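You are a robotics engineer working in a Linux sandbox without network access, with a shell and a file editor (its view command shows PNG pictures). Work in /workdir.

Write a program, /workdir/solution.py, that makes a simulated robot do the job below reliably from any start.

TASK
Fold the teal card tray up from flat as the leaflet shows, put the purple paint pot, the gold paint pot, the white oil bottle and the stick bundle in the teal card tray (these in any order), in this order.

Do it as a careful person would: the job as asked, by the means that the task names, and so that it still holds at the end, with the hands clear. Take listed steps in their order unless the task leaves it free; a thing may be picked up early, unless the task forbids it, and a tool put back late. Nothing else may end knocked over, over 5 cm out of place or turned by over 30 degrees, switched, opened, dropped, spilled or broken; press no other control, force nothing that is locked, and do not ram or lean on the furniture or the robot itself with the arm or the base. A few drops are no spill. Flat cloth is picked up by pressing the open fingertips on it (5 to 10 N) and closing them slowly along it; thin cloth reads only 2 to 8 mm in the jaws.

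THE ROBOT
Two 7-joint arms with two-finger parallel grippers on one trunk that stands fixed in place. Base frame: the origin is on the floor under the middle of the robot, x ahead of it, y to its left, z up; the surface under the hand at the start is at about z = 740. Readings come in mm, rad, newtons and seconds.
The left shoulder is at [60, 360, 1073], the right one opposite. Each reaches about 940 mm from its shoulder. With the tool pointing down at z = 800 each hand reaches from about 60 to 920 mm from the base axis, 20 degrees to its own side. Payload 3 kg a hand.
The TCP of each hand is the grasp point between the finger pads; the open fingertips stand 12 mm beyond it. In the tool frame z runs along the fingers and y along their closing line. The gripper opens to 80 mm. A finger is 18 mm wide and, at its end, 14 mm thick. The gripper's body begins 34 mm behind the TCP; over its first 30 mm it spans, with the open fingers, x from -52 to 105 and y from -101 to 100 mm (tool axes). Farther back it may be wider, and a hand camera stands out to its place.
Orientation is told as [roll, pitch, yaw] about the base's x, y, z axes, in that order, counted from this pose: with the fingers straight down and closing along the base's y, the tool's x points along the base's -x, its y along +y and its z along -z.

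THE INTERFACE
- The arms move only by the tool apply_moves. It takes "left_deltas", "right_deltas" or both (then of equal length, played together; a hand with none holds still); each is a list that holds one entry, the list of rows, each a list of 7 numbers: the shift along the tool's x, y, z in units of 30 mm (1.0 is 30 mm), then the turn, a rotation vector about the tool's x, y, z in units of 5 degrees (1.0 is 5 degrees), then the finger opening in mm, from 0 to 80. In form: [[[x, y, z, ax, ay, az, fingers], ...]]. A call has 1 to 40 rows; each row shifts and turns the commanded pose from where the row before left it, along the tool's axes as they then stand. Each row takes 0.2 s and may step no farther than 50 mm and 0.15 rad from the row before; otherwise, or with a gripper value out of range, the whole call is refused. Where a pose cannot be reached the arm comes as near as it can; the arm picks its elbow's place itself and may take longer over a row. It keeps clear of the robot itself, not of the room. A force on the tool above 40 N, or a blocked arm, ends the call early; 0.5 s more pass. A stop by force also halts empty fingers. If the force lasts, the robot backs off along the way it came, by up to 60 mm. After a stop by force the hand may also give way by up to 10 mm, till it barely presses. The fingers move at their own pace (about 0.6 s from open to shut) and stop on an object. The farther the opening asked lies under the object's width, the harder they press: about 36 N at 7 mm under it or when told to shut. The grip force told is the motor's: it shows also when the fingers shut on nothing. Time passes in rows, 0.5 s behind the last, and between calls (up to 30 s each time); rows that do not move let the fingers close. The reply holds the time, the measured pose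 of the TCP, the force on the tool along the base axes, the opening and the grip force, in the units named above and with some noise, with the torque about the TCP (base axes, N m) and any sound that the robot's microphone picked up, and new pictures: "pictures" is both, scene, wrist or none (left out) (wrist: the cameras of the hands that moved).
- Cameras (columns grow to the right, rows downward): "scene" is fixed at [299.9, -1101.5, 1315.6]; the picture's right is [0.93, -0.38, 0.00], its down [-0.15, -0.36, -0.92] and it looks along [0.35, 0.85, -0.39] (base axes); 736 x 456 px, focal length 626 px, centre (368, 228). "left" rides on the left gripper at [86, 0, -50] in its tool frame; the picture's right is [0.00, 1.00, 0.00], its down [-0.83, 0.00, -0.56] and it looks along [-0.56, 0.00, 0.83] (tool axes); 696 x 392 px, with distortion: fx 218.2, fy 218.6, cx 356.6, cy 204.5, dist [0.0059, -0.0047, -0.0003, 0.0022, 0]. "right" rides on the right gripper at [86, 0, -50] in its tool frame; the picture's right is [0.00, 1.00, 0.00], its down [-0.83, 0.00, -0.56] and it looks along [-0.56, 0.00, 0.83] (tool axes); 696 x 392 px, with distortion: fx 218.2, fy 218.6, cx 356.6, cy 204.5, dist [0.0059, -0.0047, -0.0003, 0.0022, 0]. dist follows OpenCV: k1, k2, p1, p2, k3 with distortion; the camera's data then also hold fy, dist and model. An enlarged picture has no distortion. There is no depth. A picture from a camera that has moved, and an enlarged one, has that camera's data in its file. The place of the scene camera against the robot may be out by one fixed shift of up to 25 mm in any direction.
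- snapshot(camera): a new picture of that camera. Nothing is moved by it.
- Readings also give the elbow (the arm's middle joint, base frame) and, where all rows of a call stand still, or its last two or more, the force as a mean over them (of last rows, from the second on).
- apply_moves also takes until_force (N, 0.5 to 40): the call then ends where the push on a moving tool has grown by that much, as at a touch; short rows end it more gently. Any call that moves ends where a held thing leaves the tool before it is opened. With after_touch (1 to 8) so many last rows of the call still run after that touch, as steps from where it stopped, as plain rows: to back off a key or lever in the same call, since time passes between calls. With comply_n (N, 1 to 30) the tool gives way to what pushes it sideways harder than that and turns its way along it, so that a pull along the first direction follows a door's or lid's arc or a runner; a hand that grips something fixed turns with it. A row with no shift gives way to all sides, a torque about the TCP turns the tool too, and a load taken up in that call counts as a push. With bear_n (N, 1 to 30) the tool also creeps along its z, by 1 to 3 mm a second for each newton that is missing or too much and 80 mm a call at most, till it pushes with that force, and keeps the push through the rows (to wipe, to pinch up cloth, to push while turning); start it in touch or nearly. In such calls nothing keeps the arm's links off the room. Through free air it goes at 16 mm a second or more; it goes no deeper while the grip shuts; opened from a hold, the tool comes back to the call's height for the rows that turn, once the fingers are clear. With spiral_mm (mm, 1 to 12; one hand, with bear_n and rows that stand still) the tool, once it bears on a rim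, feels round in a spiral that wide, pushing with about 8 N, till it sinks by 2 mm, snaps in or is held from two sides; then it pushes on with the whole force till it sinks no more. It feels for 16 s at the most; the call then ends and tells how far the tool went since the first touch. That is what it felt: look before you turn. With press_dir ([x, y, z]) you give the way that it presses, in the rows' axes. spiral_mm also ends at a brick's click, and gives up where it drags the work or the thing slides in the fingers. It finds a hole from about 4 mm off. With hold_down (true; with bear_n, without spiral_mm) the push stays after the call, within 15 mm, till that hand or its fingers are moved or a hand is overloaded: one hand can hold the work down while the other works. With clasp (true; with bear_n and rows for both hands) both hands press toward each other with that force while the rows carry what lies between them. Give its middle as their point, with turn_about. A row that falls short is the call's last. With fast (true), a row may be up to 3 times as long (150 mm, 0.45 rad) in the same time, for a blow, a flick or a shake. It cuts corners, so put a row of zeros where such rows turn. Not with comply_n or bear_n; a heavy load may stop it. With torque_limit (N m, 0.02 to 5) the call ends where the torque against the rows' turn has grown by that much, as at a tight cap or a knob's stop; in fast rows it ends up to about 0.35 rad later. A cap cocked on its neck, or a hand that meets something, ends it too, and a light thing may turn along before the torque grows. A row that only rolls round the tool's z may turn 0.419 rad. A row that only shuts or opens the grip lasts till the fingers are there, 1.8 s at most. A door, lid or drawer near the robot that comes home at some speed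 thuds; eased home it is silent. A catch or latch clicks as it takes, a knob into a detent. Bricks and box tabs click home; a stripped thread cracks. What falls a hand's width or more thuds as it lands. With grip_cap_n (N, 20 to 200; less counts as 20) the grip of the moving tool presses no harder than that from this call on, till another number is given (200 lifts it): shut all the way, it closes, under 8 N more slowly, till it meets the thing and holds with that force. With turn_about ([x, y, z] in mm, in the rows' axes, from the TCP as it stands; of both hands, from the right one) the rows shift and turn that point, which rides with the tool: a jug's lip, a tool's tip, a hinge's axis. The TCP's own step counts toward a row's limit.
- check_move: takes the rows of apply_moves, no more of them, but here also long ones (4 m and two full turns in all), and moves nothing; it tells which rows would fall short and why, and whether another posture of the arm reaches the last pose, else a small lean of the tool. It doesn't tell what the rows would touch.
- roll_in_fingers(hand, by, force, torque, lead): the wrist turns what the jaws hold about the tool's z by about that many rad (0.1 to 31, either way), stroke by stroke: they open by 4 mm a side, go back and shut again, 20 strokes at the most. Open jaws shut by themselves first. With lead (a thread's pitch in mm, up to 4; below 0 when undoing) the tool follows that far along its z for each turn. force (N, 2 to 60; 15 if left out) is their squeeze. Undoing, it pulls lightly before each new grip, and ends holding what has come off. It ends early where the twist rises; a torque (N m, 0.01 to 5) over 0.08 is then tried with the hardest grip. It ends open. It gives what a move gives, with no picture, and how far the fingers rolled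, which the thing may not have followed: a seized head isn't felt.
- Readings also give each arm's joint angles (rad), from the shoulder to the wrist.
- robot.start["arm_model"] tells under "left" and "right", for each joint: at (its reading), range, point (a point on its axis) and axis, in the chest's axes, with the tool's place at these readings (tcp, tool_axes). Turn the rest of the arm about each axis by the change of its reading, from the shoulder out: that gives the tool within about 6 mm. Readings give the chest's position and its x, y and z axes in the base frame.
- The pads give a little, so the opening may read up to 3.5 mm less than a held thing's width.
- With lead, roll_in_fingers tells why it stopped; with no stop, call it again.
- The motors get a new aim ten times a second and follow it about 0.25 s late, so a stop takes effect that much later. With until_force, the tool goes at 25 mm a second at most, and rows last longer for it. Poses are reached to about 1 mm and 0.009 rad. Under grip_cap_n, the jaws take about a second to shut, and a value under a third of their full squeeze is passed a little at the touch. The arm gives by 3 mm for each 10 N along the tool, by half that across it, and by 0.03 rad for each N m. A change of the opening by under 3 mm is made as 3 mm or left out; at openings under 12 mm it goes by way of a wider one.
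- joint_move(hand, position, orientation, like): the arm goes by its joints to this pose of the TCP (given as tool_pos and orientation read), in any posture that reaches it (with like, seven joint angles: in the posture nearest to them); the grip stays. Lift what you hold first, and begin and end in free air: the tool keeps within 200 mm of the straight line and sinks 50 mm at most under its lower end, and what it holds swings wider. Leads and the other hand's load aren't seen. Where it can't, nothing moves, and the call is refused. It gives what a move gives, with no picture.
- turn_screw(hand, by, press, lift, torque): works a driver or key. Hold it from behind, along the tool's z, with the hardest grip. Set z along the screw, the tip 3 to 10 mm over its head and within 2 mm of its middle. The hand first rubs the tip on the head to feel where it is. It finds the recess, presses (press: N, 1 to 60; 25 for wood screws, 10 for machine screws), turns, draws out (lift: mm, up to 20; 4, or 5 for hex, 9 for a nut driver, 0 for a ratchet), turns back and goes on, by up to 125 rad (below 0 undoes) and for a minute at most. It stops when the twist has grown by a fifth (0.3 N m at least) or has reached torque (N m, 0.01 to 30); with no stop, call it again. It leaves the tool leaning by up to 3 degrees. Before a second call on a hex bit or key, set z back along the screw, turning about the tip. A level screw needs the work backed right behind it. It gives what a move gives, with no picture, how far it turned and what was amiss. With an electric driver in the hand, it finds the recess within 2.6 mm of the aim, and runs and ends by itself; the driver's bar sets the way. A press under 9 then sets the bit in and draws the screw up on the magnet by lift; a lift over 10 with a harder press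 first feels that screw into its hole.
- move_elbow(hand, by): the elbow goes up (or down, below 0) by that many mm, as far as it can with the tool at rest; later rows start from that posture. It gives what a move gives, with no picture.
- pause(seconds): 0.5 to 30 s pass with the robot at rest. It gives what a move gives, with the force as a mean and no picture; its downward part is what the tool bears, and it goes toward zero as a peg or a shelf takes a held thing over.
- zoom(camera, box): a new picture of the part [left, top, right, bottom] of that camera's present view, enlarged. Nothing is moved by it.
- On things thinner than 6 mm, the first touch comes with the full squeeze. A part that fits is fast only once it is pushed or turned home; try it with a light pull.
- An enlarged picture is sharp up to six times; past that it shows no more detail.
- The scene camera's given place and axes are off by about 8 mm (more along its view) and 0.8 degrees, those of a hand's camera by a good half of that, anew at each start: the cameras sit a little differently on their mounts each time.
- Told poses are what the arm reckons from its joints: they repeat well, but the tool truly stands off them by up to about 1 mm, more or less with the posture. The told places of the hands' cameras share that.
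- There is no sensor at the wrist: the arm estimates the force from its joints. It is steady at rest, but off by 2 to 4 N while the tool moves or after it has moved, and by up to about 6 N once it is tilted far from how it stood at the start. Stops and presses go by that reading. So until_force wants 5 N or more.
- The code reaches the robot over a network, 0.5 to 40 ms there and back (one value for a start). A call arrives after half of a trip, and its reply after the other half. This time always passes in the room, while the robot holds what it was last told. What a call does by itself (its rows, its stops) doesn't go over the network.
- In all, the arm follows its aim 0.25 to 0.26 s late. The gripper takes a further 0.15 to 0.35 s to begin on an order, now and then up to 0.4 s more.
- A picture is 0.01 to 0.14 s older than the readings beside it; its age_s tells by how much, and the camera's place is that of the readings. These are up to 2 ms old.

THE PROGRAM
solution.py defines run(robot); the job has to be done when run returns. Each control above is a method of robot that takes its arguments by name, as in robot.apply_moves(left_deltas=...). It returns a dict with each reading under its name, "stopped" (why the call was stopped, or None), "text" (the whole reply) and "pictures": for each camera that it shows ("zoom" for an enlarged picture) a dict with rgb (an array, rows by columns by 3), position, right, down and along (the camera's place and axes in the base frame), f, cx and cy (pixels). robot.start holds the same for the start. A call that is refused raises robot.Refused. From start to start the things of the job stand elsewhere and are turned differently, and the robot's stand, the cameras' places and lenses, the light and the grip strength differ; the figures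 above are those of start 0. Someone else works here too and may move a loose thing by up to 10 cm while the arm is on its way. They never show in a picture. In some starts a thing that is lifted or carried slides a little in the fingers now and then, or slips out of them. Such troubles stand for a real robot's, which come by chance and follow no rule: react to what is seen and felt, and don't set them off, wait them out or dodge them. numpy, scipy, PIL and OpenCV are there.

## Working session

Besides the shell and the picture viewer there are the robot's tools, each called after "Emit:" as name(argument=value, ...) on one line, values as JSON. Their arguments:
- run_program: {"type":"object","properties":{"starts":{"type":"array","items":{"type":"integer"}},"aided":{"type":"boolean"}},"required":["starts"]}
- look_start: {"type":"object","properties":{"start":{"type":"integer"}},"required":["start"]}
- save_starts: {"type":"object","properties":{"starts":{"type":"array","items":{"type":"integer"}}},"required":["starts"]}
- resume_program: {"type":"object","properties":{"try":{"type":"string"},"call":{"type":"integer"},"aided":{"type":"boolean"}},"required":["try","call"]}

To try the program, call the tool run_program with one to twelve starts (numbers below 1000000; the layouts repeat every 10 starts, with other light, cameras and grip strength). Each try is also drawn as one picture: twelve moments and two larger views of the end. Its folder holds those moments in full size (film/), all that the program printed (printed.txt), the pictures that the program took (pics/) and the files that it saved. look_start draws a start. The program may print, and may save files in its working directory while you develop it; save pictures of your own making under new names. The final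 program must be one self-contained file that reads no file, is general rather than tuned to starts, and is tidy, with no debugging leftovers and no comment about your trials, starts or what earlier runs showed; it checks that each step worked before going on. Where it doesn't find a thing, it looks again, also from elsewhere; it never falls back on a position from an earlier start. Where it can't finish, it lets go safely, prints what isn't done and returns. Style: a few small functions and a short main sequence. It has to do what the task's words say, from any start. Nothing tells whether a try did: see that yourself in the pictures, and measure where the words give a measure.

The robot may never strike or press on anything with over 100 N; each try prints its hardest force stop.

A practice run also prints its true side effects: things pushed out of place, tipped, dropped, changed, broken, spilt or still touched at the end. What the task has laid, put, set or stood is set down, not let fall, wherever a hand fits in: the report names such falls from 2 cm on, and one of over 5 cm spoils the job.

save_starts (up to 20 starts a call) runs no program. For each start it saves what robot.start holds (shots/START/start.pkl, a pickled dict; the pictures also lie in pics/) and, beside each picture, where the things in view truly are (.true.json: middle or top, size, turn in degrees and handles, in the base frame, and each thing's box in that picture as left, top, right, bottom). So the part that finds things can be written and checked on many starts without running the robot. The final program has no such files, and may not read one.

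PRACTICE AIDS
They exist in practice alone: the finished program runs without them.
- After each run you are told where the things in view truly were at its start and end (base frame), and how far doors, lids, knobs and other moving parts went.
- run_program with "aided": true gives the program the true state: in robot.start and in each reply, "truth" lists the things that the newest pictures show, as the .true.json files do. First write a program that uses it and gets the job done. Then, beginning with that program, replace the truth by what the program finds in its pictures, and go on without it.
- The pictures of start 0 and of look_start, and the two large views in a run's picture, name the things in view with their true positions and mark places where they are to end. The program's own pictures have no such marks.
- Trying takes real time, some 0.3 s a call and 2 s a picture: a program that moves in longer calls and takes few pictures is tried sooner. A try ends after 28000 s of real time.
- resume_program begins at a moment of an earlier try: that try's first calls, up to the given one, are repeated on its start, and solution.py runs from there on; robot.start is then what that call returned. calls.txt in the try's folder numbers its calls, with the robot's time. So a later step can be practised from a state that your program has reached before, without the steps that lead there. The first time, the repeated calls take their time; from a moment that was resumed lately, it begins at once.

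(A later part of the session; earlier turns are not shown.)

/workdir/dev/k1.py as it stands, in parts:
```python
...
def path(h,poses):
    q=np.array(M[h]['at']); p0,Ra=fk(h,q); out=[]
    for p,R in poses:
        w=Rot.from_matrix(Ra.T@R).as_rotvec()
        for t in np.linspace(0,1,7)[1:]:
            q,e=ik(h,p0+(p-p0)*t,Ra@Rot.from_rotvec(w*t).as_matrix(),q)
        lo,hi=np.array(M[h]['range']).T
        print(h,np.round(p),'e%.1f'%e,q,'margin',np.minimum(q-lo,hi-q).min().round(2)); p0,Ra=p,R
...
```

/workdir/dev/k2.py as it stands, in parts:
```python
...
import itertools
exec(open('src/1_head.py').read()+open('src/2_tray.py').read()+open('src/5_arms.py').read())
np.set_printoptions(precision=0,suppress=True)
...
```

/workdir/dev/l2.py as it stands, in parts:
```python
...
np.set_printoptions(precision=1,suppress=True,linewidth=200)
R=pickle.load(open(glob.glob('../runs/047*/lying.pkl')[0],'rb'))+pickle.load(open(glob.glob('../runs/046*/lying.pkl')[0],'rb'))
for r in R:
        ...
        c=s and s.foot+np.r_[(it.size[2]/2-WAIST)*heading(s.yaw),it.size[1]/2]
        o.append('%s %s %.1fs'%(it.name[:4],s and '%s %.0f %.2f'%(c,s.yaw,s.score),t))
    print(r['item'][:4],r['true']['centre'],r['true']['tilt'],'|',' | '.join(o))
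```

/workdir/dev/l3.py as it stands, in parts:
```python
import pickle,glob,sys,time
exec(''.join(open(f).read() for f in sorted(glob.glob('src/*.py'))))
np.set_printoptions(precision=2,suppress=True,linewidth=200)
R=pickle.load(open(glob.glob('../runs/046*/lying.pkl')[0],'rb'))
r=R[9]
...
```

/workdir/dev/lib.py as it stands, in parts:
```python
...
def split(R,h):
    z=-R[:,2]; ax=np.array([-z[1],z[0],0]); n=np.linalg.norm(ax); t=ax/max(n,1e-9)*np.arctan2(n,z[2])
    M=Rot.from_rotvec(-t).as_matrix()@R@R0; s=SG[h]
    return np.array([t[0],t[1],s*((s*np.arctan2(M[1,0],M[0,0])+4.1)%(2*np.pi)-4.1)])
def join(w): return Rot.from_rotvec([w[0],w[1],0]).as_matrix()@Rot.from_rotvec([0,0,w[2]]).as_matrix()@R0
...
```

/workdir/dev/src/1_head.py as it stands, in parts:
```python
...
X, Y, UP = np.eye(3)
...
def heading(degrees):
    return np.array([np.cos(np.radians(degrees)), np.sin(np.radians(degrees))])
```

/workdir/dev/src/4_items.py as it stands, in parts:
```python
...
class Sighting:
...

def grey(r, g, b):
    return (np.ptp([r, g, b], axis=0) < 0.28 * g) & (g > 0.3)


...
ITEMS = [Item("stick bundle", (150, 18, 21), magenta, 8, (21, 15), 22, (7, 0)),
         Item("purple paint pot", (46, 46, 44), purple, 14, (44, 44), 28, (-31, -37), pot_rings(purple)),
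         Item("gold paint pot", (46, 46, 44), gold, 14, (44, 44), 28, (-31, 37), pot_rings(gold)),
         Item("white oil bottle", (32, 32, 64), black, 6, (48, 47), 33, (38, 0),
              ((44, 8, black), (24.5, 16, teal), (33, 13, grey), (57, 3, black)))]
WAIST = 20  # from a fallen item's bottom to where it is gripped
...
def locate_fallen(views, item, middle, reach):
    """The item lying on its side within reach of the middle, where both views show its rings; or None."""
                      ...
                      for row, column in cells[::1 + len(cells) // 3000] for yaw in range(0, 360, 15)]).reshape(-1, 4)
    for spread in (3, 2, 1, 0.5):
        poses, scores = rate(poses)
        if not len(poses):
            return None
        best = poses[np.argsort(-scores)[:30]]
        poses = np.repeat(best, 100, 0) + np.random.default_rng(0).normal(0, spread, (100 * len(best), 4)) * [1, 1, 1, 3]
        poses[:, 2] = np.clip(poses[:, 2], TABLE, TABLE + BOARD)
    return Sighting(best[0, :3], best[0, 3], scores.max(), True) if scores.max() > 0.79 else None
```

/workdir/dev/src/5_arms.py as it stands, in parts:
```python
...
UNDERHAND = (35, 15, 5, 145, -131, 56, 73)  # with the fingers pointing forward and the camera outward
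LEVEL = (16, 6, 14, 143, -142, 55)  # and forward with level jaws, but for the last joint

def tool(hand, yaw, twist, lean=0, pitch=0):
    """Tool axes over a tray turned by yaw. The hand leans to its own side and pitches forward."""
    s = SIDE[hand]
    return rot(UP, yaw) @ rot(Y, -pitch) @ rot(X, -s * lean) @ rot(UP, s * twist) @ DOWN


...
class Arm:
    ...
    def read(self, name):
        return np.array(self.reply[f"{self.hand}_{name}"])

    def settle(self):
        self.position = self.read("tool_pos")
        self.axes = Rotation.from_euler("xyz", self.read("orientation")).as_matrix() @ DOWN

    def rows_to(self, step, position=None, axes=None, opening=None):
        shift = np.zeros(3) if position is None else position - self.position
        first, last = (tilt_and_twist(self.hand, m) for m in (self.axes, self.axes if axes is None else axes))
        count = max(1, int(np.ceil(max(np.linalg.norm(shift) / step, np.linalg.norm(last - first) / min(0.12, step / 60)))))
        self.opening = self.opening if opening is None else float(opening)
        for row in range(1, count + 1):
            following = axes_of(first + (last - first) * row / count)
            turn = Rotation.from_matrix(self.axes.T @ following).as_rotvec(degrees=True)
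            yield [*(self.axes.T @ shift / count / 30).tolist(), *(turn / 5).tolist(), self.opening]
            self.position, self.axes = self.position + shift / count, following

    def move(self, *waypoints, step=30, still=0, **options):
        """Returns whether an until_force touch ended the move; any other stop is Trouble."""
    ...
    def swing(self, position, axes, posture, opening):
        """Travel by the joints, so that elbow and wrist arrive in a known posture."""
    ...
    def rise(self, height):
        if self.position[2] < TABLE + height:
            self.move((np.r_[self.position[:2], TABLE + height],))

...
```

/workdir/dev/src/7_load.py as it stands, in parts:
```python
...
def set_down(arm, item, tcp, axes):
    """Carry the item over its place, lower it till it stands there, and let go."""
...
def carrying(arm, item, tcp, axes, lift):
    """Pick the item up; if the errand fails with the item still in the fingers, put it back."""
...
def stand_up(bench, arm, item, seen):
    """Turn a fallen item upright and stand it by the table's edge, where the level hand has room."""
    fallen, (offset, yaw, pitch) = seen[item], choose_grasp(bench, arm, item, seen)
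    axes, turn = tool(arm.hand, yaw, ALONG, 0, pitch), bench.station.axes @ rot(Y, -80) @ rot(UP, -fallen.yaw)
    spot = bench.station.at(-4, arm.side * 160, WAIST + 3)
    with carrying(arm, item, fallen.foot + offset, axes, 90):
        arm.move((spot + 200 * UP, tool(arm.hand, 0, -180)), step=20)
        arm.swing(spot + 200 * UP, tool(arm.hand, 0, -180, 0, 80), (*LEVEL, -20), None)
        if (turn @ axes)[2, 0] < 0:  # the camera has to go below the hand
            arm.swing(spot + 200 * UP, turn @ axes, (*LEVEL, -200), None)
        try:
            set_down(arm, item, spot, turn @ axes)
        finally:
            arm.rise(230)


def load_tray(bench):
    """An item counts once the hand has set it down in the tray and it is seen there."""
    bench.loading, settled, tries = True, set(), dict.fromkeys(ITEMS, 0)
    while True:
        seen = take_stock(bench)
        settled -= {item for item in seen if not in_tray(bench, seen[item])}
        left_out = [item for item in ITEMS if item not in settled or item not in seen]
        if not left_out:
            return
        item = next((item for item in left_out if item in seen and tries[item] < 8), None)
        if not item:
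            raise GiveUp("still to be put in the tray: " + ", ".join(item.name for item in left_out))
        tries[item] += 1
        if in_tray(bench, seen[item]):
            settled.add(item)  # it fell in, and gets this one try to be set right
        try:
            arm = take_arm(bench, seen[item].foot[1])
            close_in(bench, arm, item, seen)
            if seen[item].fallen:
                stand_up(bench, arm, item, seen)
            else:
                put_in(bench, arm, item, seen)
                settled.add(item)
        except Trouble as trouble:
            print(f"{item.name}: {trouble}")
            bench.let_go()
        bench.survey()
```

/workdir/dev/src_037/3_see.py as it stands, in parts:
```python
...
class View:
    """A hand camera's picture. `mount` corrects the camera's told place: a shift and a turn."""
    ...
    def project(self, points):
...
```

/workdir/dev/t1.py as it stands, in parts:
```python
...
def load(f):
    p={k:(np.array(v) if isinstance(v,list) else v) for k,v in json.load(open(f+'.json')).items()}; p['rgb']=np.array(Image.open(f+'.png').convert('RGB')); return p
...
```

```bash
cd /workdir/dev; cat > l4.py <<'E'
import pickle,glob,sys,time
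exec(''.join(open(f).read() for f in sorted(glob.glob('src/*.py'))).replace('> 0.79 else','> 0.1 else'))
np.set_printoptions(precision=1,suppress=True,linewidth=200)
R=pickle.load(open(glob.glob('../runs/047*/lying.pkl')[0],'rb'))+pickle.load(open(glob.glob('../runs/046*/lying.pkl')[0],'rb'))
for r in R:
    V=[View(p,r['mount']) for p in r['pics']]; o=[]
    for it in ITEMS[1:]:
        s=locate_fallen(V,it,[750,V[1].picture['position'][1]*.8],[210,290])
        c=s and s.foot+np.r_[(it.size[2]/2-WAIST)*heading(s.yaw),it.size[1]/2]
        o.append('%s %s'%(it.name[:4],s and '%s %.0f %.2f'%(np.int32(c),s.yaw,s.score)))
    print(r['item'][:4],np.int32(r['true']['centre']),r['true']['tilt'],'|',' | '.join(o))
E
python3 l4.py; grep -v '^$' ../runs/051_start2087/printed.txt | grep -n -i 'white oil\|close wh' | cut -c1-200 | head; ls ../runs/051_start2087/pics | tail -5; ls ../runs/051_start2087/pics | wc -l
```

```text
whit [ 692 -228  756] 90 | purp None | gold [ 888 -355  763] 26 0.59 | whit [ 691 -227  756] 199 0.87
whit [ 692 -228  756] 90 | purp None | gold [ 614 -296  763] 191 0.62 | whit [ 691 -226  756] 200 0.83
whit [ 692 -228  756] 90 | purp None | gold [ 838 -280  772] 41 0.57 | whit [ 691 -228  756] 197 0.83
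purp [633 177 763] 88 | purp [646 172 763] 334 0.81 | gold [823 283 769] 129 0.71 | whit None
purp [633 177 763] 88 | purp [634 175 763] 147 0.95 | gold [590 246 763] 170 0.63 | whit None
purp [633 177 763] 88 | purp [634 176 763] 154 0.89 | gold [696 245 763] 218 0.58 | whit None
whit [ 666 -372  781] 0 | purp None | gold [ 873 -366  763] 256 0.59 | whit None
whit [ 666 -372  781] 0 | purp None | gold [ 606 -412  763] 181 0.63 | whit None
whit [ 666 -372  781] 0 | purp None | gold [ 670 -351  770] 113 0.63 | whit None
whit [ 666 -372  781] 0 | purp None | gold [ 643 -395  770] 158 0.62 | whit None
purp [647 197 763] 88 | purp [647 197 764] 121 0.79 | gold [698 336 763] 338 0.77 | whit None
purp [647 197 763] 88 | purp [641 195 763] 115 0.92 | gold [583 270 772] 252 0.67 | whit None
purp [647 197 763] 88 | purp [645 197 763] 118 0.86 | gold [749 279 763] 284 0.57 | whit None
purp [647 197 763] 88 | purp [646 197 763] 118 0.96 | gold [618 295 765] 107 0.68 | whit None
gold [739 309 772] 88 | purp [647 196 763] 121 0.78 | gold [737 308 770] 167 0.97 | whit None
gold [739 309 772] 88 | purp [646 196 763] 120 0.90 | gold [738 308 770] 164 0.91 | whit None
gold [739 309 772] 88 | purp [643 230 763] 169 0.66 | gold [739 310 770] 174 0.92 | whit None
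83:   close white oil bottle None
84:white oil bottle: it is no longer where it was seen
88:   close white oil bottle None
89:white oil bottle: it is no longer where it was seen
93:   close white oil bottle None
94:white oil bottle: it is no longer where it was seen
98:   close white oil bottle None
99:white oil bottle: it is no longer where it was seen
103:   close white oil bottle None
104:white oil bottle: it is no longer where it was seen
993_right.png
996_right.json
996_right.png
998_right.json
998_right.png
552
```

```bash
cd /workdir/dev; sed -n 78,84p <(grep -v '^$' ../runs/051_start2087/printed.txt) | cut -c1-250; python3 - <<'E'
import glob,json,os
fs=sorted(glob.glob('/workdir/runs/051_start2087/pics/*_right.json'),key=lambda f:int(os.path.basename(f).split('_')[0]))
for f in fs[-14:]:
    j=json.load(open(f)); print(os.path.basename(f),j['position'],j['along'])
E
```

```text
   t1460 stopped in row 14 (left hand): touch 
   down 0.9
t1472 [646.5 -20.6  -0.1] 89 92 90 90 90 90 90 90 180 180 fit 0.001 err [ 1.5  0.4 -0.1]  true 90 90 -99 -99 -99 90 90 90 179 179 el 363 -362
   seen [('stic', array([ 6.4, -0.8,  9. ]), 0.89), ('purp', array([652.5, 183.3, 740. ]), 0.97, 'FALLEN', 294), ('gold', array([-31.9,  36. ,   5.2]), 0.9), ('whit', array([ 711.2, -190.9,  740. ]), 0.87, 'FALLEN', 31)]
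   true [718.0, -186.0, 756.0] 124.0 90 [737.0, 774.0]
   close white oil bottle None
white oil bottle: it is no longer where it was seen
1180_right.json [629.0, -240.7, 914.6] [0.4816, 0.2937, -0.8257]
1188_right.json [520.8, -217.9, 1002.5] [0.5628, 0.2126, -0.7988]
1191_right.json [620.4, 20.1, 988.5] [0.567, -0.0021, -0.8238]
1193_right.json [620.1, -59.5, 968.1] [0.5668, -0.0015, -0.8238]
1196_right.json [664.4, -219.0, 1028.4] [0.5666, -0.0015, -0.8239]
1198_right.json [664.3, -298.7, 1008.4] [0.5672, -0.0013, -0.8236]
1206_right.json [590.2, 19.9, 1048.3] [0.5673, -0.002, -0.8235]
1208_right.json [590.7, -59.8, 1028.8] [0.5672, -0.0013, -0.8236]
1211_right.json [604.2, -148.5, 1089.0] [0.5671, -0.002, -0.8237]
1213_right.json [605.1, -228.8, 1068.1] [0.567, -0.0015, -0.8237]
1221_right.json [640.4, 20.8, 948.2] [0.5666, -0.002, -0.824]
1223_right.json [640.5, -59.2, 928.4] [0.5675, -0.0013, -0.8234]
1226_right.json [704.2, -238.7, 988.9] [0.5672, -0.0016, -0.8236]
1229_right.json [704.3, -318.8, 969.1] [0.5673, -0.0011, -0.8236]
```

```bash
cd /workdir/dev; cat > l5.py <<'E'
import pickle,glob,sys,time,json,os
from PIL import Image
exec(''.join(open(f).read() for f in sorted(glob.glob('src/*.py'))).replace('> 0.79 else','> 0.1 else'))
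np.set_printoptions(precision=1,suppress=True,linewidth=200)
fs=sorted(glob.glob('/workdir/runs/051_start2087/pics/*_right.json'),key=lambda f:int(os.path.basename(f).split('_')[0]))
def V(f):
    j=json.load(open(f)); j={k:np.array(v) if isinstance(v,list) else v for k,v in j.items()}; j['rgb']=np.array(Image.open(f[:-4]+'png').convert('RGB'))
    return View(j,np.array([1.5,3.5,-3.9,-0.6,0.1,-0.2]))
i=[k for k,f in enumerate(fs) if '/1180_' in f][0]
vs=[V(f) for f in fs[i-1:i+1]]
for v in vs: print(v.picture['position'],v.white)
print(locate_fallen(vs,ITEMS[3],[711,-191],130))
s=Sighting(np.array([711,-189.8,740]),30,1,True)
out=[]
for v in vs:
    im=v.picture['rgb'].copy(); c=np.int32(v.project(s.foot+16*UP)); im=cv2.resize(im[max(c[1]-50,0):c[1]+50,c[0]-50:c[0]+50],None,fx=5,fy=5)
    ms=[np.uint8(col(*np.moveaxis(v.rgb,2,0)))*255 for col in (black,grey,teal)]
    m=cv2.resize(np.dstack(ms)[max(c[1]-50,0):c[1]+50,c[0]-50:c[0]+50],None,fx=5,fy=5,interpolation=0)
    out.append(np.vstack([cv2.resize(im,(400,400)),cv2.resize(m,(400,400))]))
Image.fromarray(np.hstack(out)).save('/tmp/a.png')
E
python3 l5.py
```

```text
[ 586.9 -171.4  934.1] [183. 173. 159.]
[ 629.  -240.7  914.6] [180. 170. 157.]
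None
```

View /tmp/a.png

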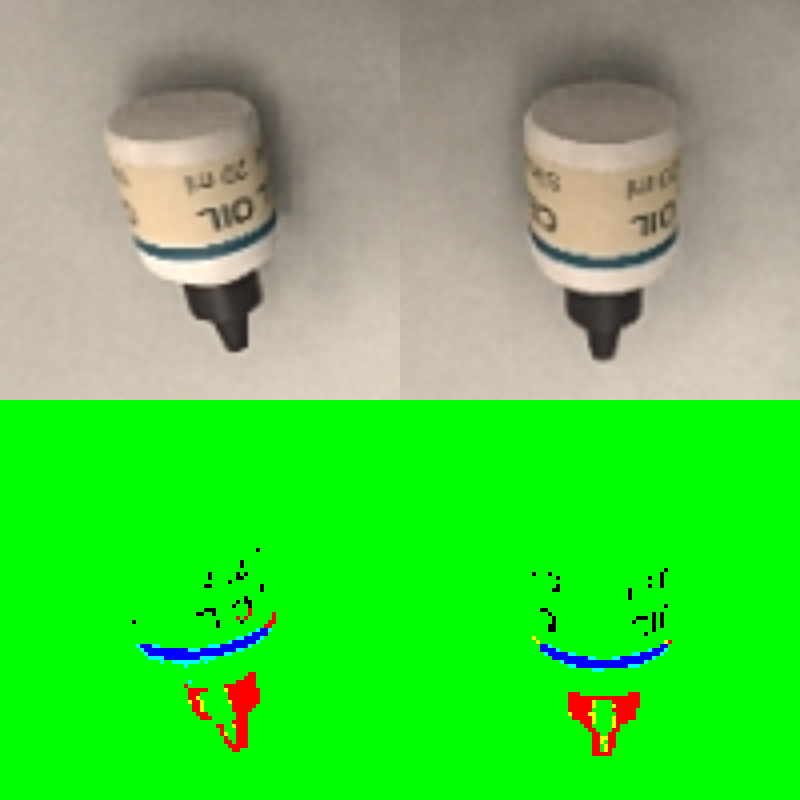

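```bash
cd /workdir/dev; python3 - <<'E'
import re
p='src/4_items.py'; s=open(p).read()
s=s.replace('''def grey(r, g, b):''','''def dark(r, g, b):
    return (np.max([r, g, b], axis=0) < 0.5) & (r > 0.65 * g)


def grey(r, g, b):''')
s=s.replace("((44, 8, black), (24.5, 16, teal), (33, 13, grey), (57, 3, black))","((44, 8, dark), (24.5, 16, teal), (33, 13, grey), (57, 3, dark))")
open(p,'w').write(s)
E
python3 l5.py; python3 l4.py | cut -c1-140
cat > l6.py <<'E'
import pickle,glob,sys,time,json,os
from PIL import Image
exec(''.join(open(f).read() for f in sorted(glob.glob('src/*.py'))).replace('> 0.79 else','> 0.1 else'))
np.set_printoptions(precision=1,suppress=True,linewidth=200)
def V(f):
    j=json.load(open(f)); j={k:np.array(v) if isinstance(v,list) else v for k,v in j.items()}; j['rgb']=np.array(Image.open(f[:-4]+'png').convert('RGB'))
    return View(j,np.zeros(6))
from multiprocessing import Pool
def job(d):
    out=[]
    for h in ('left','right'):
        fs=sorted(glob.glob(d+'/pics/*_%s.json'%h),key=lambda f:int(os.path.basename(f).split('_')[0]))
        P=[np.array(json.load(open(f))['position']) for f in fs]
        for i in range(1,len(fs)):
            if abs(np.linalg.norm(P[i]-P[i-1])-82.5)<2 and P[i][2]>920:
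                vs=[V(fs[i-1]),V(fs[i])]
                r=[locate_fallen(vs,it,[750,P[i][1]*.8],[210,290]) for it in ITEMS[1:]]
                out.append([s.score if s else 0 for s in r])
    return d,len(out),np.sort(out,0)[-3:].T*100
with Pool(8) as p:
    for r in p.imap(job,sorted(glob.glob('/workdir/runs/037_*'))): print(r[0][-10:],r[1],np.int32(r[2]).tolist())
E
nproc; timeout 550 python3 l6.py
```

```text
[ 586.9 -171.4  934.1] [183. 173. 159.]
[ 629.  -240.7  914.6] [180. 170. 157.]
Sighting(foot=array([ 711. , -190.3,  740. ]), yaw=np.float64(31.96449701862922), score=np.float64(0.8622136195650573), fallen=True)
whit [ 692 -228  756] 90 | purp None | gold [ 888 -355  763] 26 0.59 | whit [ 691 -228  756] 198 0.92
whit [ 692 -228  756] 90 | purp None | gold [ 614 -296  763] 191 0.62 | whit [ 691 -226  756] 203 0.91
whit [ 692 -228  756] 90 | purp None | gold [ 838 -280  772] 41 0.57 | whit [ 691 -228  756] 196 0.91
purp [633 177 763] 88 | purp [646 172 763] 334 0.81 | gold [823 283 769] 129 0.71 | whit None
purp [633 177 763] 88 | purp [634 175 763] 147 0.95 | gold [590 246 763] 170 0.63 | whit [571  45 756] 80 0.58
purp [633 177 763] 88 | purp [634 176 763] 154 0.89 | gold [696 245 763] 218 0.58 | whit [618 103 756] 195 0.53
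whit [ 666 -372  781] 0 | purp None | gold [ 873 -366  763] 256 0.59 | whit [ 701 -117  765] 76 0.39
whit [ 666 -372  781] 0 | purp None | gold [ 606 -412  763] 181 0.63 | whit None
whit [ 666 -372  781] 0 | purp None | gold [ 670 -351  770] 113 0.63 | whit None
whit [ 666 -372  781] 0 | purp None | gold [ 643 -395  770] 158 0.62 | whit [ 576 -135  765] 222 1.00
purp [647 197 763] 88 | purp [647 197 764] 121 0.79 | gold [698 336 763] 338 0.77 | whit None
purp [647 197 763] 88 | purp [641 195 763] 115 0.92 | gold [583 270 772] 252 0.67 | whit [578  42 758] 98 0.43
purp [647 197 763] 88 | purp [645 197 763] 118 0.86 | gold [749 279 763] 284 0.57 | whit None
purp [647 197 763] 88 | purp [646 197 763] 118 0.96 | gold [618 295 765] 107 0.68 | whit [575  58 765] 162 0.65
gold [739 309 772] 88 | purp [647 196 763] 121 0.78 | gold [737 308 770] 167 0.97 | whit None
gold [739 309 772] 88 | purp [646 196 763] 120 0.90 | gold [738 308 770] 164 0.91 | whit None
gold [739 309 772] 88 | purp [643 230 763] 169 0.66 | gold [739 310 770] 174 0.92 | whit None
2
_start2010 18 [[46, 47, 52], [72, 73, 74], [76, 79, 80]]
_start2021 19 [[45, 45, 45], [67, 69, 73], [77, 78, 82]]
_start2032 18 [[48, 49, 49], [68, 68, 71], [75, 77, 79]]
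_start2043 19 [[38, 38, 47], [73, 73, 73], [72, 73, 77]]
_start2054 19 [[41, 47, 48], [71, 72, 73], [72, 76, 79]]
_start2065 19 [[46, 46, 46], [70, 70, 74], [74, 77, 78]]
_start2076 19 [[42, 42, 51], [76, 76, 76], [76, 76, 80]]
_start2087 19 [[41, 42, 50], [72, 72, 72], [69, 70, 89]]
_start2098 19 [[43, 46, 46], [70, 70, 72], [73, 76, 81]]
_start2109 18 [[41, 42, 48], [72, 72, 72], [73, 74, 74]]
_start2115 26 [[43, 43, 49], [70, 70, 72], [74, 77, 78]]
7_start223 25 [[48, 53, 57], [83, 83, 88], [69, 88, 88]]
```

```bash
cd /workdir/dev; python3 - <<'E'
p='src/4_items.py'; s=open(p).read()
s=s.replace('''    return (np.max([r, g, b], axis=0) < 0.5) & (r > 0.65 * g)''','''    return (g < 0.5) & (abs(r - g) < 0.15 * g) & (abs(b - g) < 0.25 * g)''')
open(p,'w').write(s)
E
python3 l5.py; python3 l4.py | cut -c1-140 | grep -v 'whit None'; sed -i 's/Pool(8)/Pool(2)/' l6.py; timeout 550 python3 l6.py
```

```text
[ 586.9 -171.4  934.1] [183. 173. 159.]
[ 629.  -240.7  914.6] [180. 170. 157.]
Sighting(foot=array([ 710.6, -190.1,  740. ]), yaw=np.float64(31.135680864173967), score=np.float64(0.8683457931197526), fallen=True)
whit [ 692 -228  756] 90 | purp None | gold [ 888 -355  763] 26 0.59 | whit [ 691 -228  756] 198 0.91
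whit [ 692 -228  756] 90 | purp None | gold [ 614 -296  763] 191 0.62 | whit [ 691 -226  756] 203 0.91
whit [ 692 -228  756] 90 | purp None | gold [ 838 -280  772] 41 0.57 | whit [ 691 -228  756] 196 0.90
purp [633 177 763] 88 | purp [634 175 763] 147 0.95 | gold [590 246 763] 170 0.63 | whit [571  38 756] 81 0.57
purp [633 177 763] 88 | purp [634 176 763] 154 0.89 | gold [696 245 763] 218 0.58 | whit [628 104 756] 196 0.50
whit [ 666 -372  781] 0 | purp None | gold [ 643 -395  770] 158 0.62 | whit [ 576 -134  764] 221 1.00
purp [647 197 763] 88 | purp [646 197 763] 118 0.96 | gold [618 295 765] 107 0.68 | whit [574  58 765] 159 0.70
_start2010 18 [[46, 47, 52], [72, 73, 74], [71, 73, 76]]
_start2021 19 [[45, 45, 45], [67, 69, 73], [71, 72, 77]]
_start2032 18 [[48, 49, 49], [68, 68, 71], [74, 75, 79]]
_start2043 19 [[38, 38, 47], [73, 73, 73], [61, 67, 71]]
_start2054 19 [[41, 47, 48], [71, 72, 73], [65, 66, 76]]
_start2065 19 [[46, 46, 46], [70, 70, 74], [75, 75, 79]]
_start2076 19 [[42, 42, 51], [76, 76, 76], [71, 75, 81]]
_start2087 19 [[41, 42, 50], [72, 72, 72], [57, 57, 78]]
_start2098 19 [[43, 46, 46], [70, 70, 72], [69, 73, 76]]
_start2109 18 [[41, 42, 48], [72, 72, 72], [60, 66, 74]]
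_start2115 26 [[43, 43, 49], [70, 70, 72], [68, 71, 77]]
7_start223 25 [[48, 53, 57], [83, 83, 88], [66, 67, 68]]
```

```bash
cd /workdir/dev; python3 - <<'E'
p='src/4_items.py'; s=open(p).read()
s=s.replace("((44, 8, dark), (24.5, 16, teal), (33, 13, grey), (57, 3, dark))","((44, 8, dark), (24.5, 16, teal), (33, 13, grey), (57, 3, dark), (17, 16, grey), (3, 16, grey))")
open(p,'w').write(s)
E
python3 l5.py; python3 l4.py | cut -c1-140 | grep -v 'whit None'; timeout 550 python3 l6.py
```

```text
[ 586.9 -171.4  934.1] [183. 173. 159.]
[ 629.  -240.7  914.6] [180. 170. 157.]
Sighting(foot=array([ 710.7, -189.8,  740. ]), yaw=np.float64(30.890393746870046), score=np.float64(0.8999177391163975), fallen=True)
whit [ 692 -228  756] 90 | purp None | gold [ 888 -355  763] 26 0.59 | whit [ 691 -228  756] 199 0.93
whit [ 692 -228  756] 90 | purp None | gold [ 614 -296  763] 191 0.62 | whit [ 691 -227  756] 200 0.93
whit [ 692 -228  756] 90 | purp None | gold [ 838 -280  772] 41 0.57 | whit [ 691 -228  756] 196 0.93
purp [633 177 763] 88 | purp [634 175 763] 147 0.95 | gold [590 246 763] 170 0.63 | whit [568  45 756] 76 0.64
purp [633 177 763] 88 | purp [634 176 763] 154 0.89 | gold [696 245 763] 218 0.58 | whit [581  91 756] 257 0.59
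whit [ 666 -372  781] 0 | purp None | gold [ 643 -395  770] 158 0.62 | whit [ 579 -149  762] 146 0.70
purp [647 197 763] 88 | purp [646 197 763] 118 0.96 | gold [618 295 765] 107 0.68 | whit [572  75 765] 203 0.59
_start2010 18 [[46, 47, 52], [72, 73, 74], [55, 57, 65]]
_start2021 19 [[45, 45, 45], [67, 69, 73], [59, 61, 66]]
_start2032 18 [[48, 49, 49], [68, 68, 71], [65, 78, 85]]
_start2043 19 [[38, 38, 47], [73, 73, 73], [54, 65, 65]]
_start2054 19 [[41, 47, 48], [71, 72, 73], [56, 57, 63]]
_start2065 19 [[46, 46, 46], [70, 70, 74], [81, 82, 85]]
_start2076 19 [[42, 42, 51], [76, 76, 76], [65, 79, 86]]
_start2087 19 [[41, 42, 50], [72, 72, 72], [0, 40, 82]]
_start2098 19 [[43, 46, 46], [70, 70, 72], [57, 59, 66]]
_start2109 18 [[41, 42, 48], [72, 72, 72], [53, 63, 66]]
_start2115 26 [[43, 43, 49], [70, 70, 72], [58, 63, 72]]
7_start223 25 [[48, 53, 57], [83, 83, 88], [55, 63, 67]]
```

```bash
cd /workdir/dev; python3 - <<'E'
p='src/5_arms.py'; s=open(p).read()
s=s.replace('''        count = max(1, int(np.ceil(max(np.linalg.norm(shift) / step, np.linalg.norm(last - first) / min(0.12, step / 60)))))
''','''        if np.cos(last[2] - first[2]) > 0.95:  # a small twist always goes the short way round
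            last[2] = first[2] + np.arcsin(np.sin(last[2] - first[2]))
        lengths = np.linalg.norm(shift) / step, np.linalg.norm(last - first) / min(0.12, step / 60)
        count = int(np.ceil(max(1, *lengths)))
''')
s=s.replace("LEVEL = (16, 6, 14, 143, -142, 55)  # and forward with level jaws, but for the last joint","LEVEL = (16, 6, 14, 143, -142, 55, -20)  # and forward with the camera on top")
open(p,'w').write(s)
p='src/7_load.py'; s=open(p).read()
old=s[s.index("    with carrying(arm, item, fallen.foot + offset, axes, 90):"):s.index("def load_tray")]
new='''    last_twist = -180 if (turn @ axes)[2, 0] > 0 else -360  # the camera ends above or below the hand
    roll = [(None, tool(arm.hand, 0, twist, 0, 80)) for twist in range(-180, last_twist - 1, -15)]
    with carrying(arm, item, fallen.foot + offset, axes, 90):
        arm.move((spot + 200 * UP, tool(arm.hand, 0, -180)), step=20)
        arm.swing(spot + 200 * UP, roll[0][1], LEVEL, None)
        try:
            arm.move(*roll)
            set_down(arm, item, spot, turn @ axes)
        finally:
            arm.rise(230)
            arm.move(*roll[::-1])


'''
s=s.replace(old,new)
open(p,'w').write(s)
E
./mk2 dbg.py h2.py
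```

```text
(no output)
```

Emit:
resume_program(try="037_start2087", call=265, aided=true)

```text
start 2087: the program ran to its end; ended at 1136 s after 311 calls; force stops 0; side effects: none; picture: runs/052_start2087/film.png
truly, at the start (base frame, mm): teal card tray middle [718.0, -61.0, 741.0], turned -93.0 degrees; purple paint pot middle [702.0, 305.0, 771.0], turned -99.0 degrees; teal card tray inside top [722.0, -61.0, 743.0], turned -93.0 degrees; gold paint pot middle [811.0, 288.0, 771.0], turned -99.0 degrees; white oil bottle middle [686.0, -358.0, 781.0], turned -81.0 degrees; stick bundle middle [819.0, -336.0, 759.0], turned 9.0 degrees; teal card tray left front ear middle [638.0, 65.0, 741.0], turned to 0.0 degrees (shut 90.0, open 0.0); teal card tray left inner wall middle [728.0, 123.0, 741.0], turned to 0.0 degrees (shut 90.0, open 0.0); teal card tray left wall top middle [726.0, 93.0, 741.0], turned to 0.0 degrees (shut 90.0, open 0.0); teal card tray left outer wall middle [724.0, 64.0, 741.0], turned to 0.0 degrees (shut 90.0, open 0.0); pot board middle [752.0, 297.0, 744.0], turned -99.0 degrees; teal card tray front wall middle [629.0, -56.0, 741.0], turned to 0.0 degrees (shut 90.0, open 0.0); teal card tray right front ear middle [624.0, -178.0, 741.0], turned to 0.0 degrees (shut 90.0, open 0.0); teal card tray right inner wall middle [707.0, -245.0, 741.0], turned to 0.0 degrees (shut 90.0, open 0.0); teal card tray right wall top middle [709.0, -216.0, 741.0], turned to 0.0 degrees (shut 90.0, open 0.0); teal card tray right outer wall middle [711.0, -186.0, 741.0], turned to 0.0 degrees (shut 90.0, open 0.0)
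truly, at the end (base frame, mm): teal card tray middle [645.0, -21.0, 741.0], turned 90.0 degrees; purple paint pot middle [613.0, -59.0, 765.0], turned -173.0 degrees; teal card tray inside top [641.0, -21.0, 743.0], turned 90.0 degrees; gold paint pot middle [614.0, 15.0, 765.0], turned -99.0 degrees; white oil bottle middle [685.0, -20.0, 775.0], turned 9.0 degrees; stick bundle middle [653.0, -22.0, 753.0], turned 90.0 degrees; pot board middle [752.0, 297.0, 744.0], turned -99.0 degrees; sundries board middle [770.0, -344.0, 744.0], turned -81.0 degrees; teal card tray left wall top middle [645.0, -116.0, 794.0], turned to 92.6 degrees (shut 90.0, open 0.0); teal card tray right wall top middle [645.0, 74.0, 794.0], turned to 91.8 degrees (shut 90.0, open 0.0); teal card tray right front ear middle [679.0, 74.0, 767.0], turned to 89.5 degrees (shut 90.0, open 0.0); teal card tray left outer wall middle [645.0, -119.0, 768.0], turned to 89.5 degrees (shut 90.0, open 0.0); teal card tray right outer wall middle [645.0, 78.0, 768.0], turned to 89.5 degrees (shut 90.0, open 0.0); teal card tray left inner wall middle [645.0, -112.0, 768.0], turned to 86.6 degrees (shut 90.0, open 0.0); teal card tray right inner wall middle [645.0, 71.0, 768.0], turned to 87.4 degrees (shut 90.0, open 0.0); teal card tray left front ear middle [679.0, -116.0, 767.0], turned to 89.5 degrees (shut 90.0, open 0.0)
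truly, parts that move: teal card tray left front ear turns from 90 (shut) to 0 (open) degrees: 0 at the start, 0 to 89.5 on the way, 89.5 at the end; teal card tray left inner wall turns from 90 (shut) to 0 (open) degrees: 0 at the start, 0 to 86.6 on the way, 86.6 at the end; teal card tray left wall top turns from 90 (shut) to 0 (open) degrees: 0 at the start, 0 to 92.6 on the way, 92.6 at the end; teal card tray left outer wall turns from 90 (shut) to 0 (open) degrees: 0 at the start, 0 to 89.5 on the way, 89.5 at the end; teal card tray front wall turns from 90 (shut) to 0 (open) degrees: 0 at the start, 0 to 90.1 on the way, 90.1 at the end; teal card tray right front ear turns from 90 (shut) to 0 (open) degrees: 0 at the start, 0 to 89.5 on the way, 89.5 at the end; teal card tray right inner wall turns from 90 (shut) to 0 (open) degrees: 0 at the start, 0 to 87.4 on the way, 87.4 at the end; teal card tray right wall top turns from 90 (shut) to 0 (open) degrees: 0 at the start, 0 to 91.8 on the way, 91.8 at the end
```

```bash
cd /workdir/dev; ./pr | cut -c1-200; grep -n 'stand_up' ../runs/052_start2087/joints.txt | cut -c1-150
```

```text
t624 [646.5 -20.7  -0.1] 89 92 90 90 90 90 90 90 180 180 fit 0.001 err [ 1.5  0.3 -0.1]  true 90 90 -99 -99 -99 90 90 90 179 179 el 336 -345
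grip 29.2 38.5
grip 45.4 42.5
t695 [646.5 -20.8  -0. ] 89 92 90 90 90 90 90 90 180 180 fit 0.001 err [ 1.5  0.2 -0. ]  true 90 90 -99 -99 -99 90 90 90 179 179 el 362 -363
   seen [('stic', ([ 820.2, -335. ,  747.4]), 0.85), ('purp', ([665.4, 195.2, 740. ]), 0.95, 'FALLEN', 302), ('gold', ([812.6, 287.7, 749. ]), 0.87), ('whit', ([ 710.6, -191.1,  740. ]), 0.95, 'FALLEN
   true [819.0, -336.0, 759.0] 9.0 0 [749.0, 770.0]
   close stick bundle (([ 820.2, -335.7,  748.8]), 9, 0.91, (([ 0,  0, 22]), np.float64(9.302312542773734), 0))
   t740 stopped in row 15 (right hand): touch 
   down -0.1
t751 [646.6 -20.6  -0. ] 89 92 90 90 90 90 90 90 180 180 fit 0.001 err [ 1.6  0.4 -0. ]  true 90 90 -99 90 90 90 90 90 179 179 el 362 -363
   seen [('stic', ([ 6.2, -2.2,  8.4]), 0.89), ('purp', ([665.4, 194.8, 740. ]), 0.95, 'FALLEN', 301), ('gold', ([812.8, 287.7, 749. ]), 0.87), ('whit', ([ 710.5, -190.9,  740. ]), 0.95, 'FALLEN', 28)
   true [665.0, 193.0, 763.0] 35.0 88 [732.0, 794.0]
   close purple paint pot (([664.6, 193. , 740. ]), 299, 0.92, (([ 0.,  0., 25.]), np.float64(-60.846893938806886), 0))
   t813 stopped in row 11 (left hand): touch 
   down 2.5
t836 [646.2 -20.5   0. ] 89 92 90 90 90 90 90 90 180 180 fit 0.002 err [1.2 0.5 0. ]  true 90 90 -99 -99 90 90 90 90 179 179 el 362 -362
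   seen [('stic', ([ 6.6, -2.2,  9. ]), 0.9), ('gold', ([812.8, 287.9, 749. ]), 0.87), ('whit', ([ 710.5, -191.2,  740. ]), 0.95, 'FALLEN', 29), ('purp', ([585.9, 139.2, 740.8]), 0.85)]
   true [585.0, 139.0, 762.0] 157.0 0 [740.0, 784.0]
   close purple paint pot (([586.1, 138.4, 740.9]), -77, 0.92, (([ 0,  0, 28]), np.int64(-30), 0))
   t896 stopped in row 13 (left hand): touch 
   down 2.4
t906 [646.6 -20.7   0. ] 89 92 90 90 90 90 90 90 180 180 fit 0.002 err [1.6 0.3 0. ]  true 90 90 -99 90 -99 90 90 90 179 179 el 364 -361
   seen [('stic', ([ 6.2, -2. ,  8.5]), 0.89), ('purp', ([-32.4, -37.6,   4.1]), 0.91), ('gold', ([812.7, 287.6, 749. ]), 0.87), ('whit', ([ 710.7, -191. ,  740. ]), 0.94, 'FALLEN', 30)]
   true [811.0, 288.0, 771.0] -99.0 0 [749.0, 793.0]
   close gold paint pot (([812.6, 287.6, 749. ]), -36, 0.92, (([ 0,  0, 28]), np.int64(0), 0))
   t950 stopped in row 15 (left hand): touch 
   down 0.8
t962 [646.6 -20.9   0. ] 89 92 90 90 90 90 90 90 180 180 fit 0.001 err [1.6 0.1 0. ]  true 90 90 -99 -99 -99 90 90 90 179 179 el 362 -361
   seen [('stic', ([ 6.7, -1.6,  8.7]), 0.89), ('purp', ([-32. , -37.3,   4.2]), 0.91), ('gold', ([-31.6,  36.2,   4.8]), 0.9), ('whit', ([ 710.7, -191.2,  740.4]), 0.95, 'FALLEN', 29)]
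   true [719.0, -188.0, 756.0] 122.0 90 [737.0, 774.0]
   close white oil bottle (([ 711.9, -191.9,  740. ]), 29, 0.9, (([ 0,  0, 23]), np.float64(28.773286939211744), 0))
   t1024 stopped in row 8 (right hand): touch 
   down 8.3
t1046 [646.2 -20.5  -0. ] 89 92 90 90 90 90 90 90 180 180 fit 0.001 err [ 1.2  0.5 -0. ]  true 90 90 -99 90 90 90 90 90 179 179 el 363 -361
   seen [('stic', ([ 6.6, -2.2,  9. ]), 0.89), ('purp', ([-31.8, -37.6,   4.5]), 0.91), ('gold', ([-31.4,  35.6,   4.8]), 0.9), ('whit', ([ 588.1, -180.3,  740. ]), 0.8)]
   true [588.0, -180.0, 772.0] 9.0 0 [740.0, 804.0]
   close white oil bottle (([ 586.9, -179. ,  741.4]), 2, 0.8, (([ 0,  0, 33]), np.int64(0), 0))
   t1108 stopped in row 14 (right hand): touch 
   down 0.9
t1120 [646.4 -20.6  -0. ] 89 92 90 90 90 90 90 90 180 180 fit 0.001 err [ 1.4  0.4 -0. ]  true 90 90 90 90 90 90 90 90 179 179 el 362 -362
   seen [('stic', ([ 6.5, -2.3,  9. ]), 0.89), ('purp', ([-32.1, -37.8,   4.1]), 0.91), ('gold', ([-31.6,  35.7,   4.3]), 0.9), ('whit', ([39. ,  0.6,  2.9]), 0.79)]
70:788.2 stand_up<load_tray l [582 139 962] [ -24   16   48  121  -15   49 -145] [ 213  361 1361]
71:792.3 stand_up<load_tray l [581 139 962] [  15    7   14  143 -143   56  -18] [ 173  307 1374]
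72:793.2 swing<stand_up l [581 139 962] [  15    7   14  143 -143   56  -18] [ 173  307 1374]
73:801.1 stand_up<load_tray l [581 138 963] [  24    7    5  142 -142   55 -198] [ 169  301 1375]
79:818.8 rise<stand_up l [583 139 970] [  27    6    2  142 -143   54 -198] [ 164  301 1377]
80:826.8 stand_up<load_tray l [583 138 969] [  19    6   10  142 -142   54  -19] [ 166  306 1376]
164:999.7 stand_up<load_tray r [ 580 -181  962] [ -27   11   46  125  -11   47 -152] [ 195 -361 1370]
165:1004.1 stand_up<load_tray r [ 580 -180  962] [  11    5   13  146 -148   55  -15] [ 163 -319 1379]
166:1005.0 swing<stand_up r [ 580 -180  963] [  11    5   13  146 -148   55  -15] [ 163 -319 1379]
167:1012.9 stand_up<load_tray r [ 581 -181  962] [  18    5    6  146 -149   55 -194] [ 161 -315 1379]
173:1029.9 rise<stand_up r [ 582 -180  970] [  26    4    0  145 -148   53 -194] [ 155 -314 1382]
174:1037.9 stand_up<load_tray r [ 583 -179  970] [  19    4    5  145 -148   53  -15] [ 157 -317 1382]
```

View /workdir/runs/052_start2087/film.png

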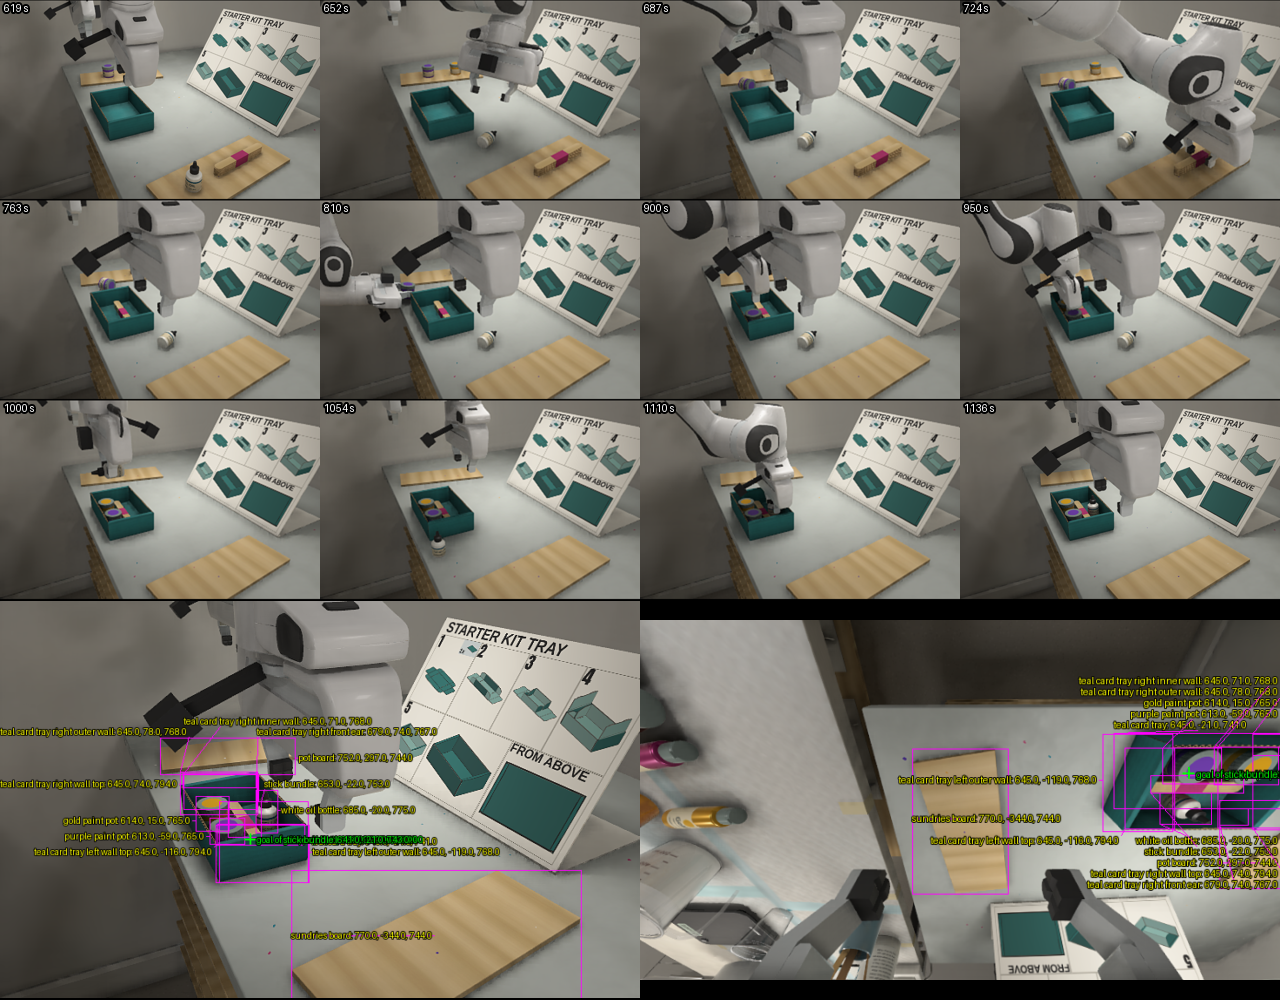

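```bash
cd /workdir/dev; rm -rf src_052; cp -r src src_052; ./mk2 dbg.py
```

```text
(no output)
```

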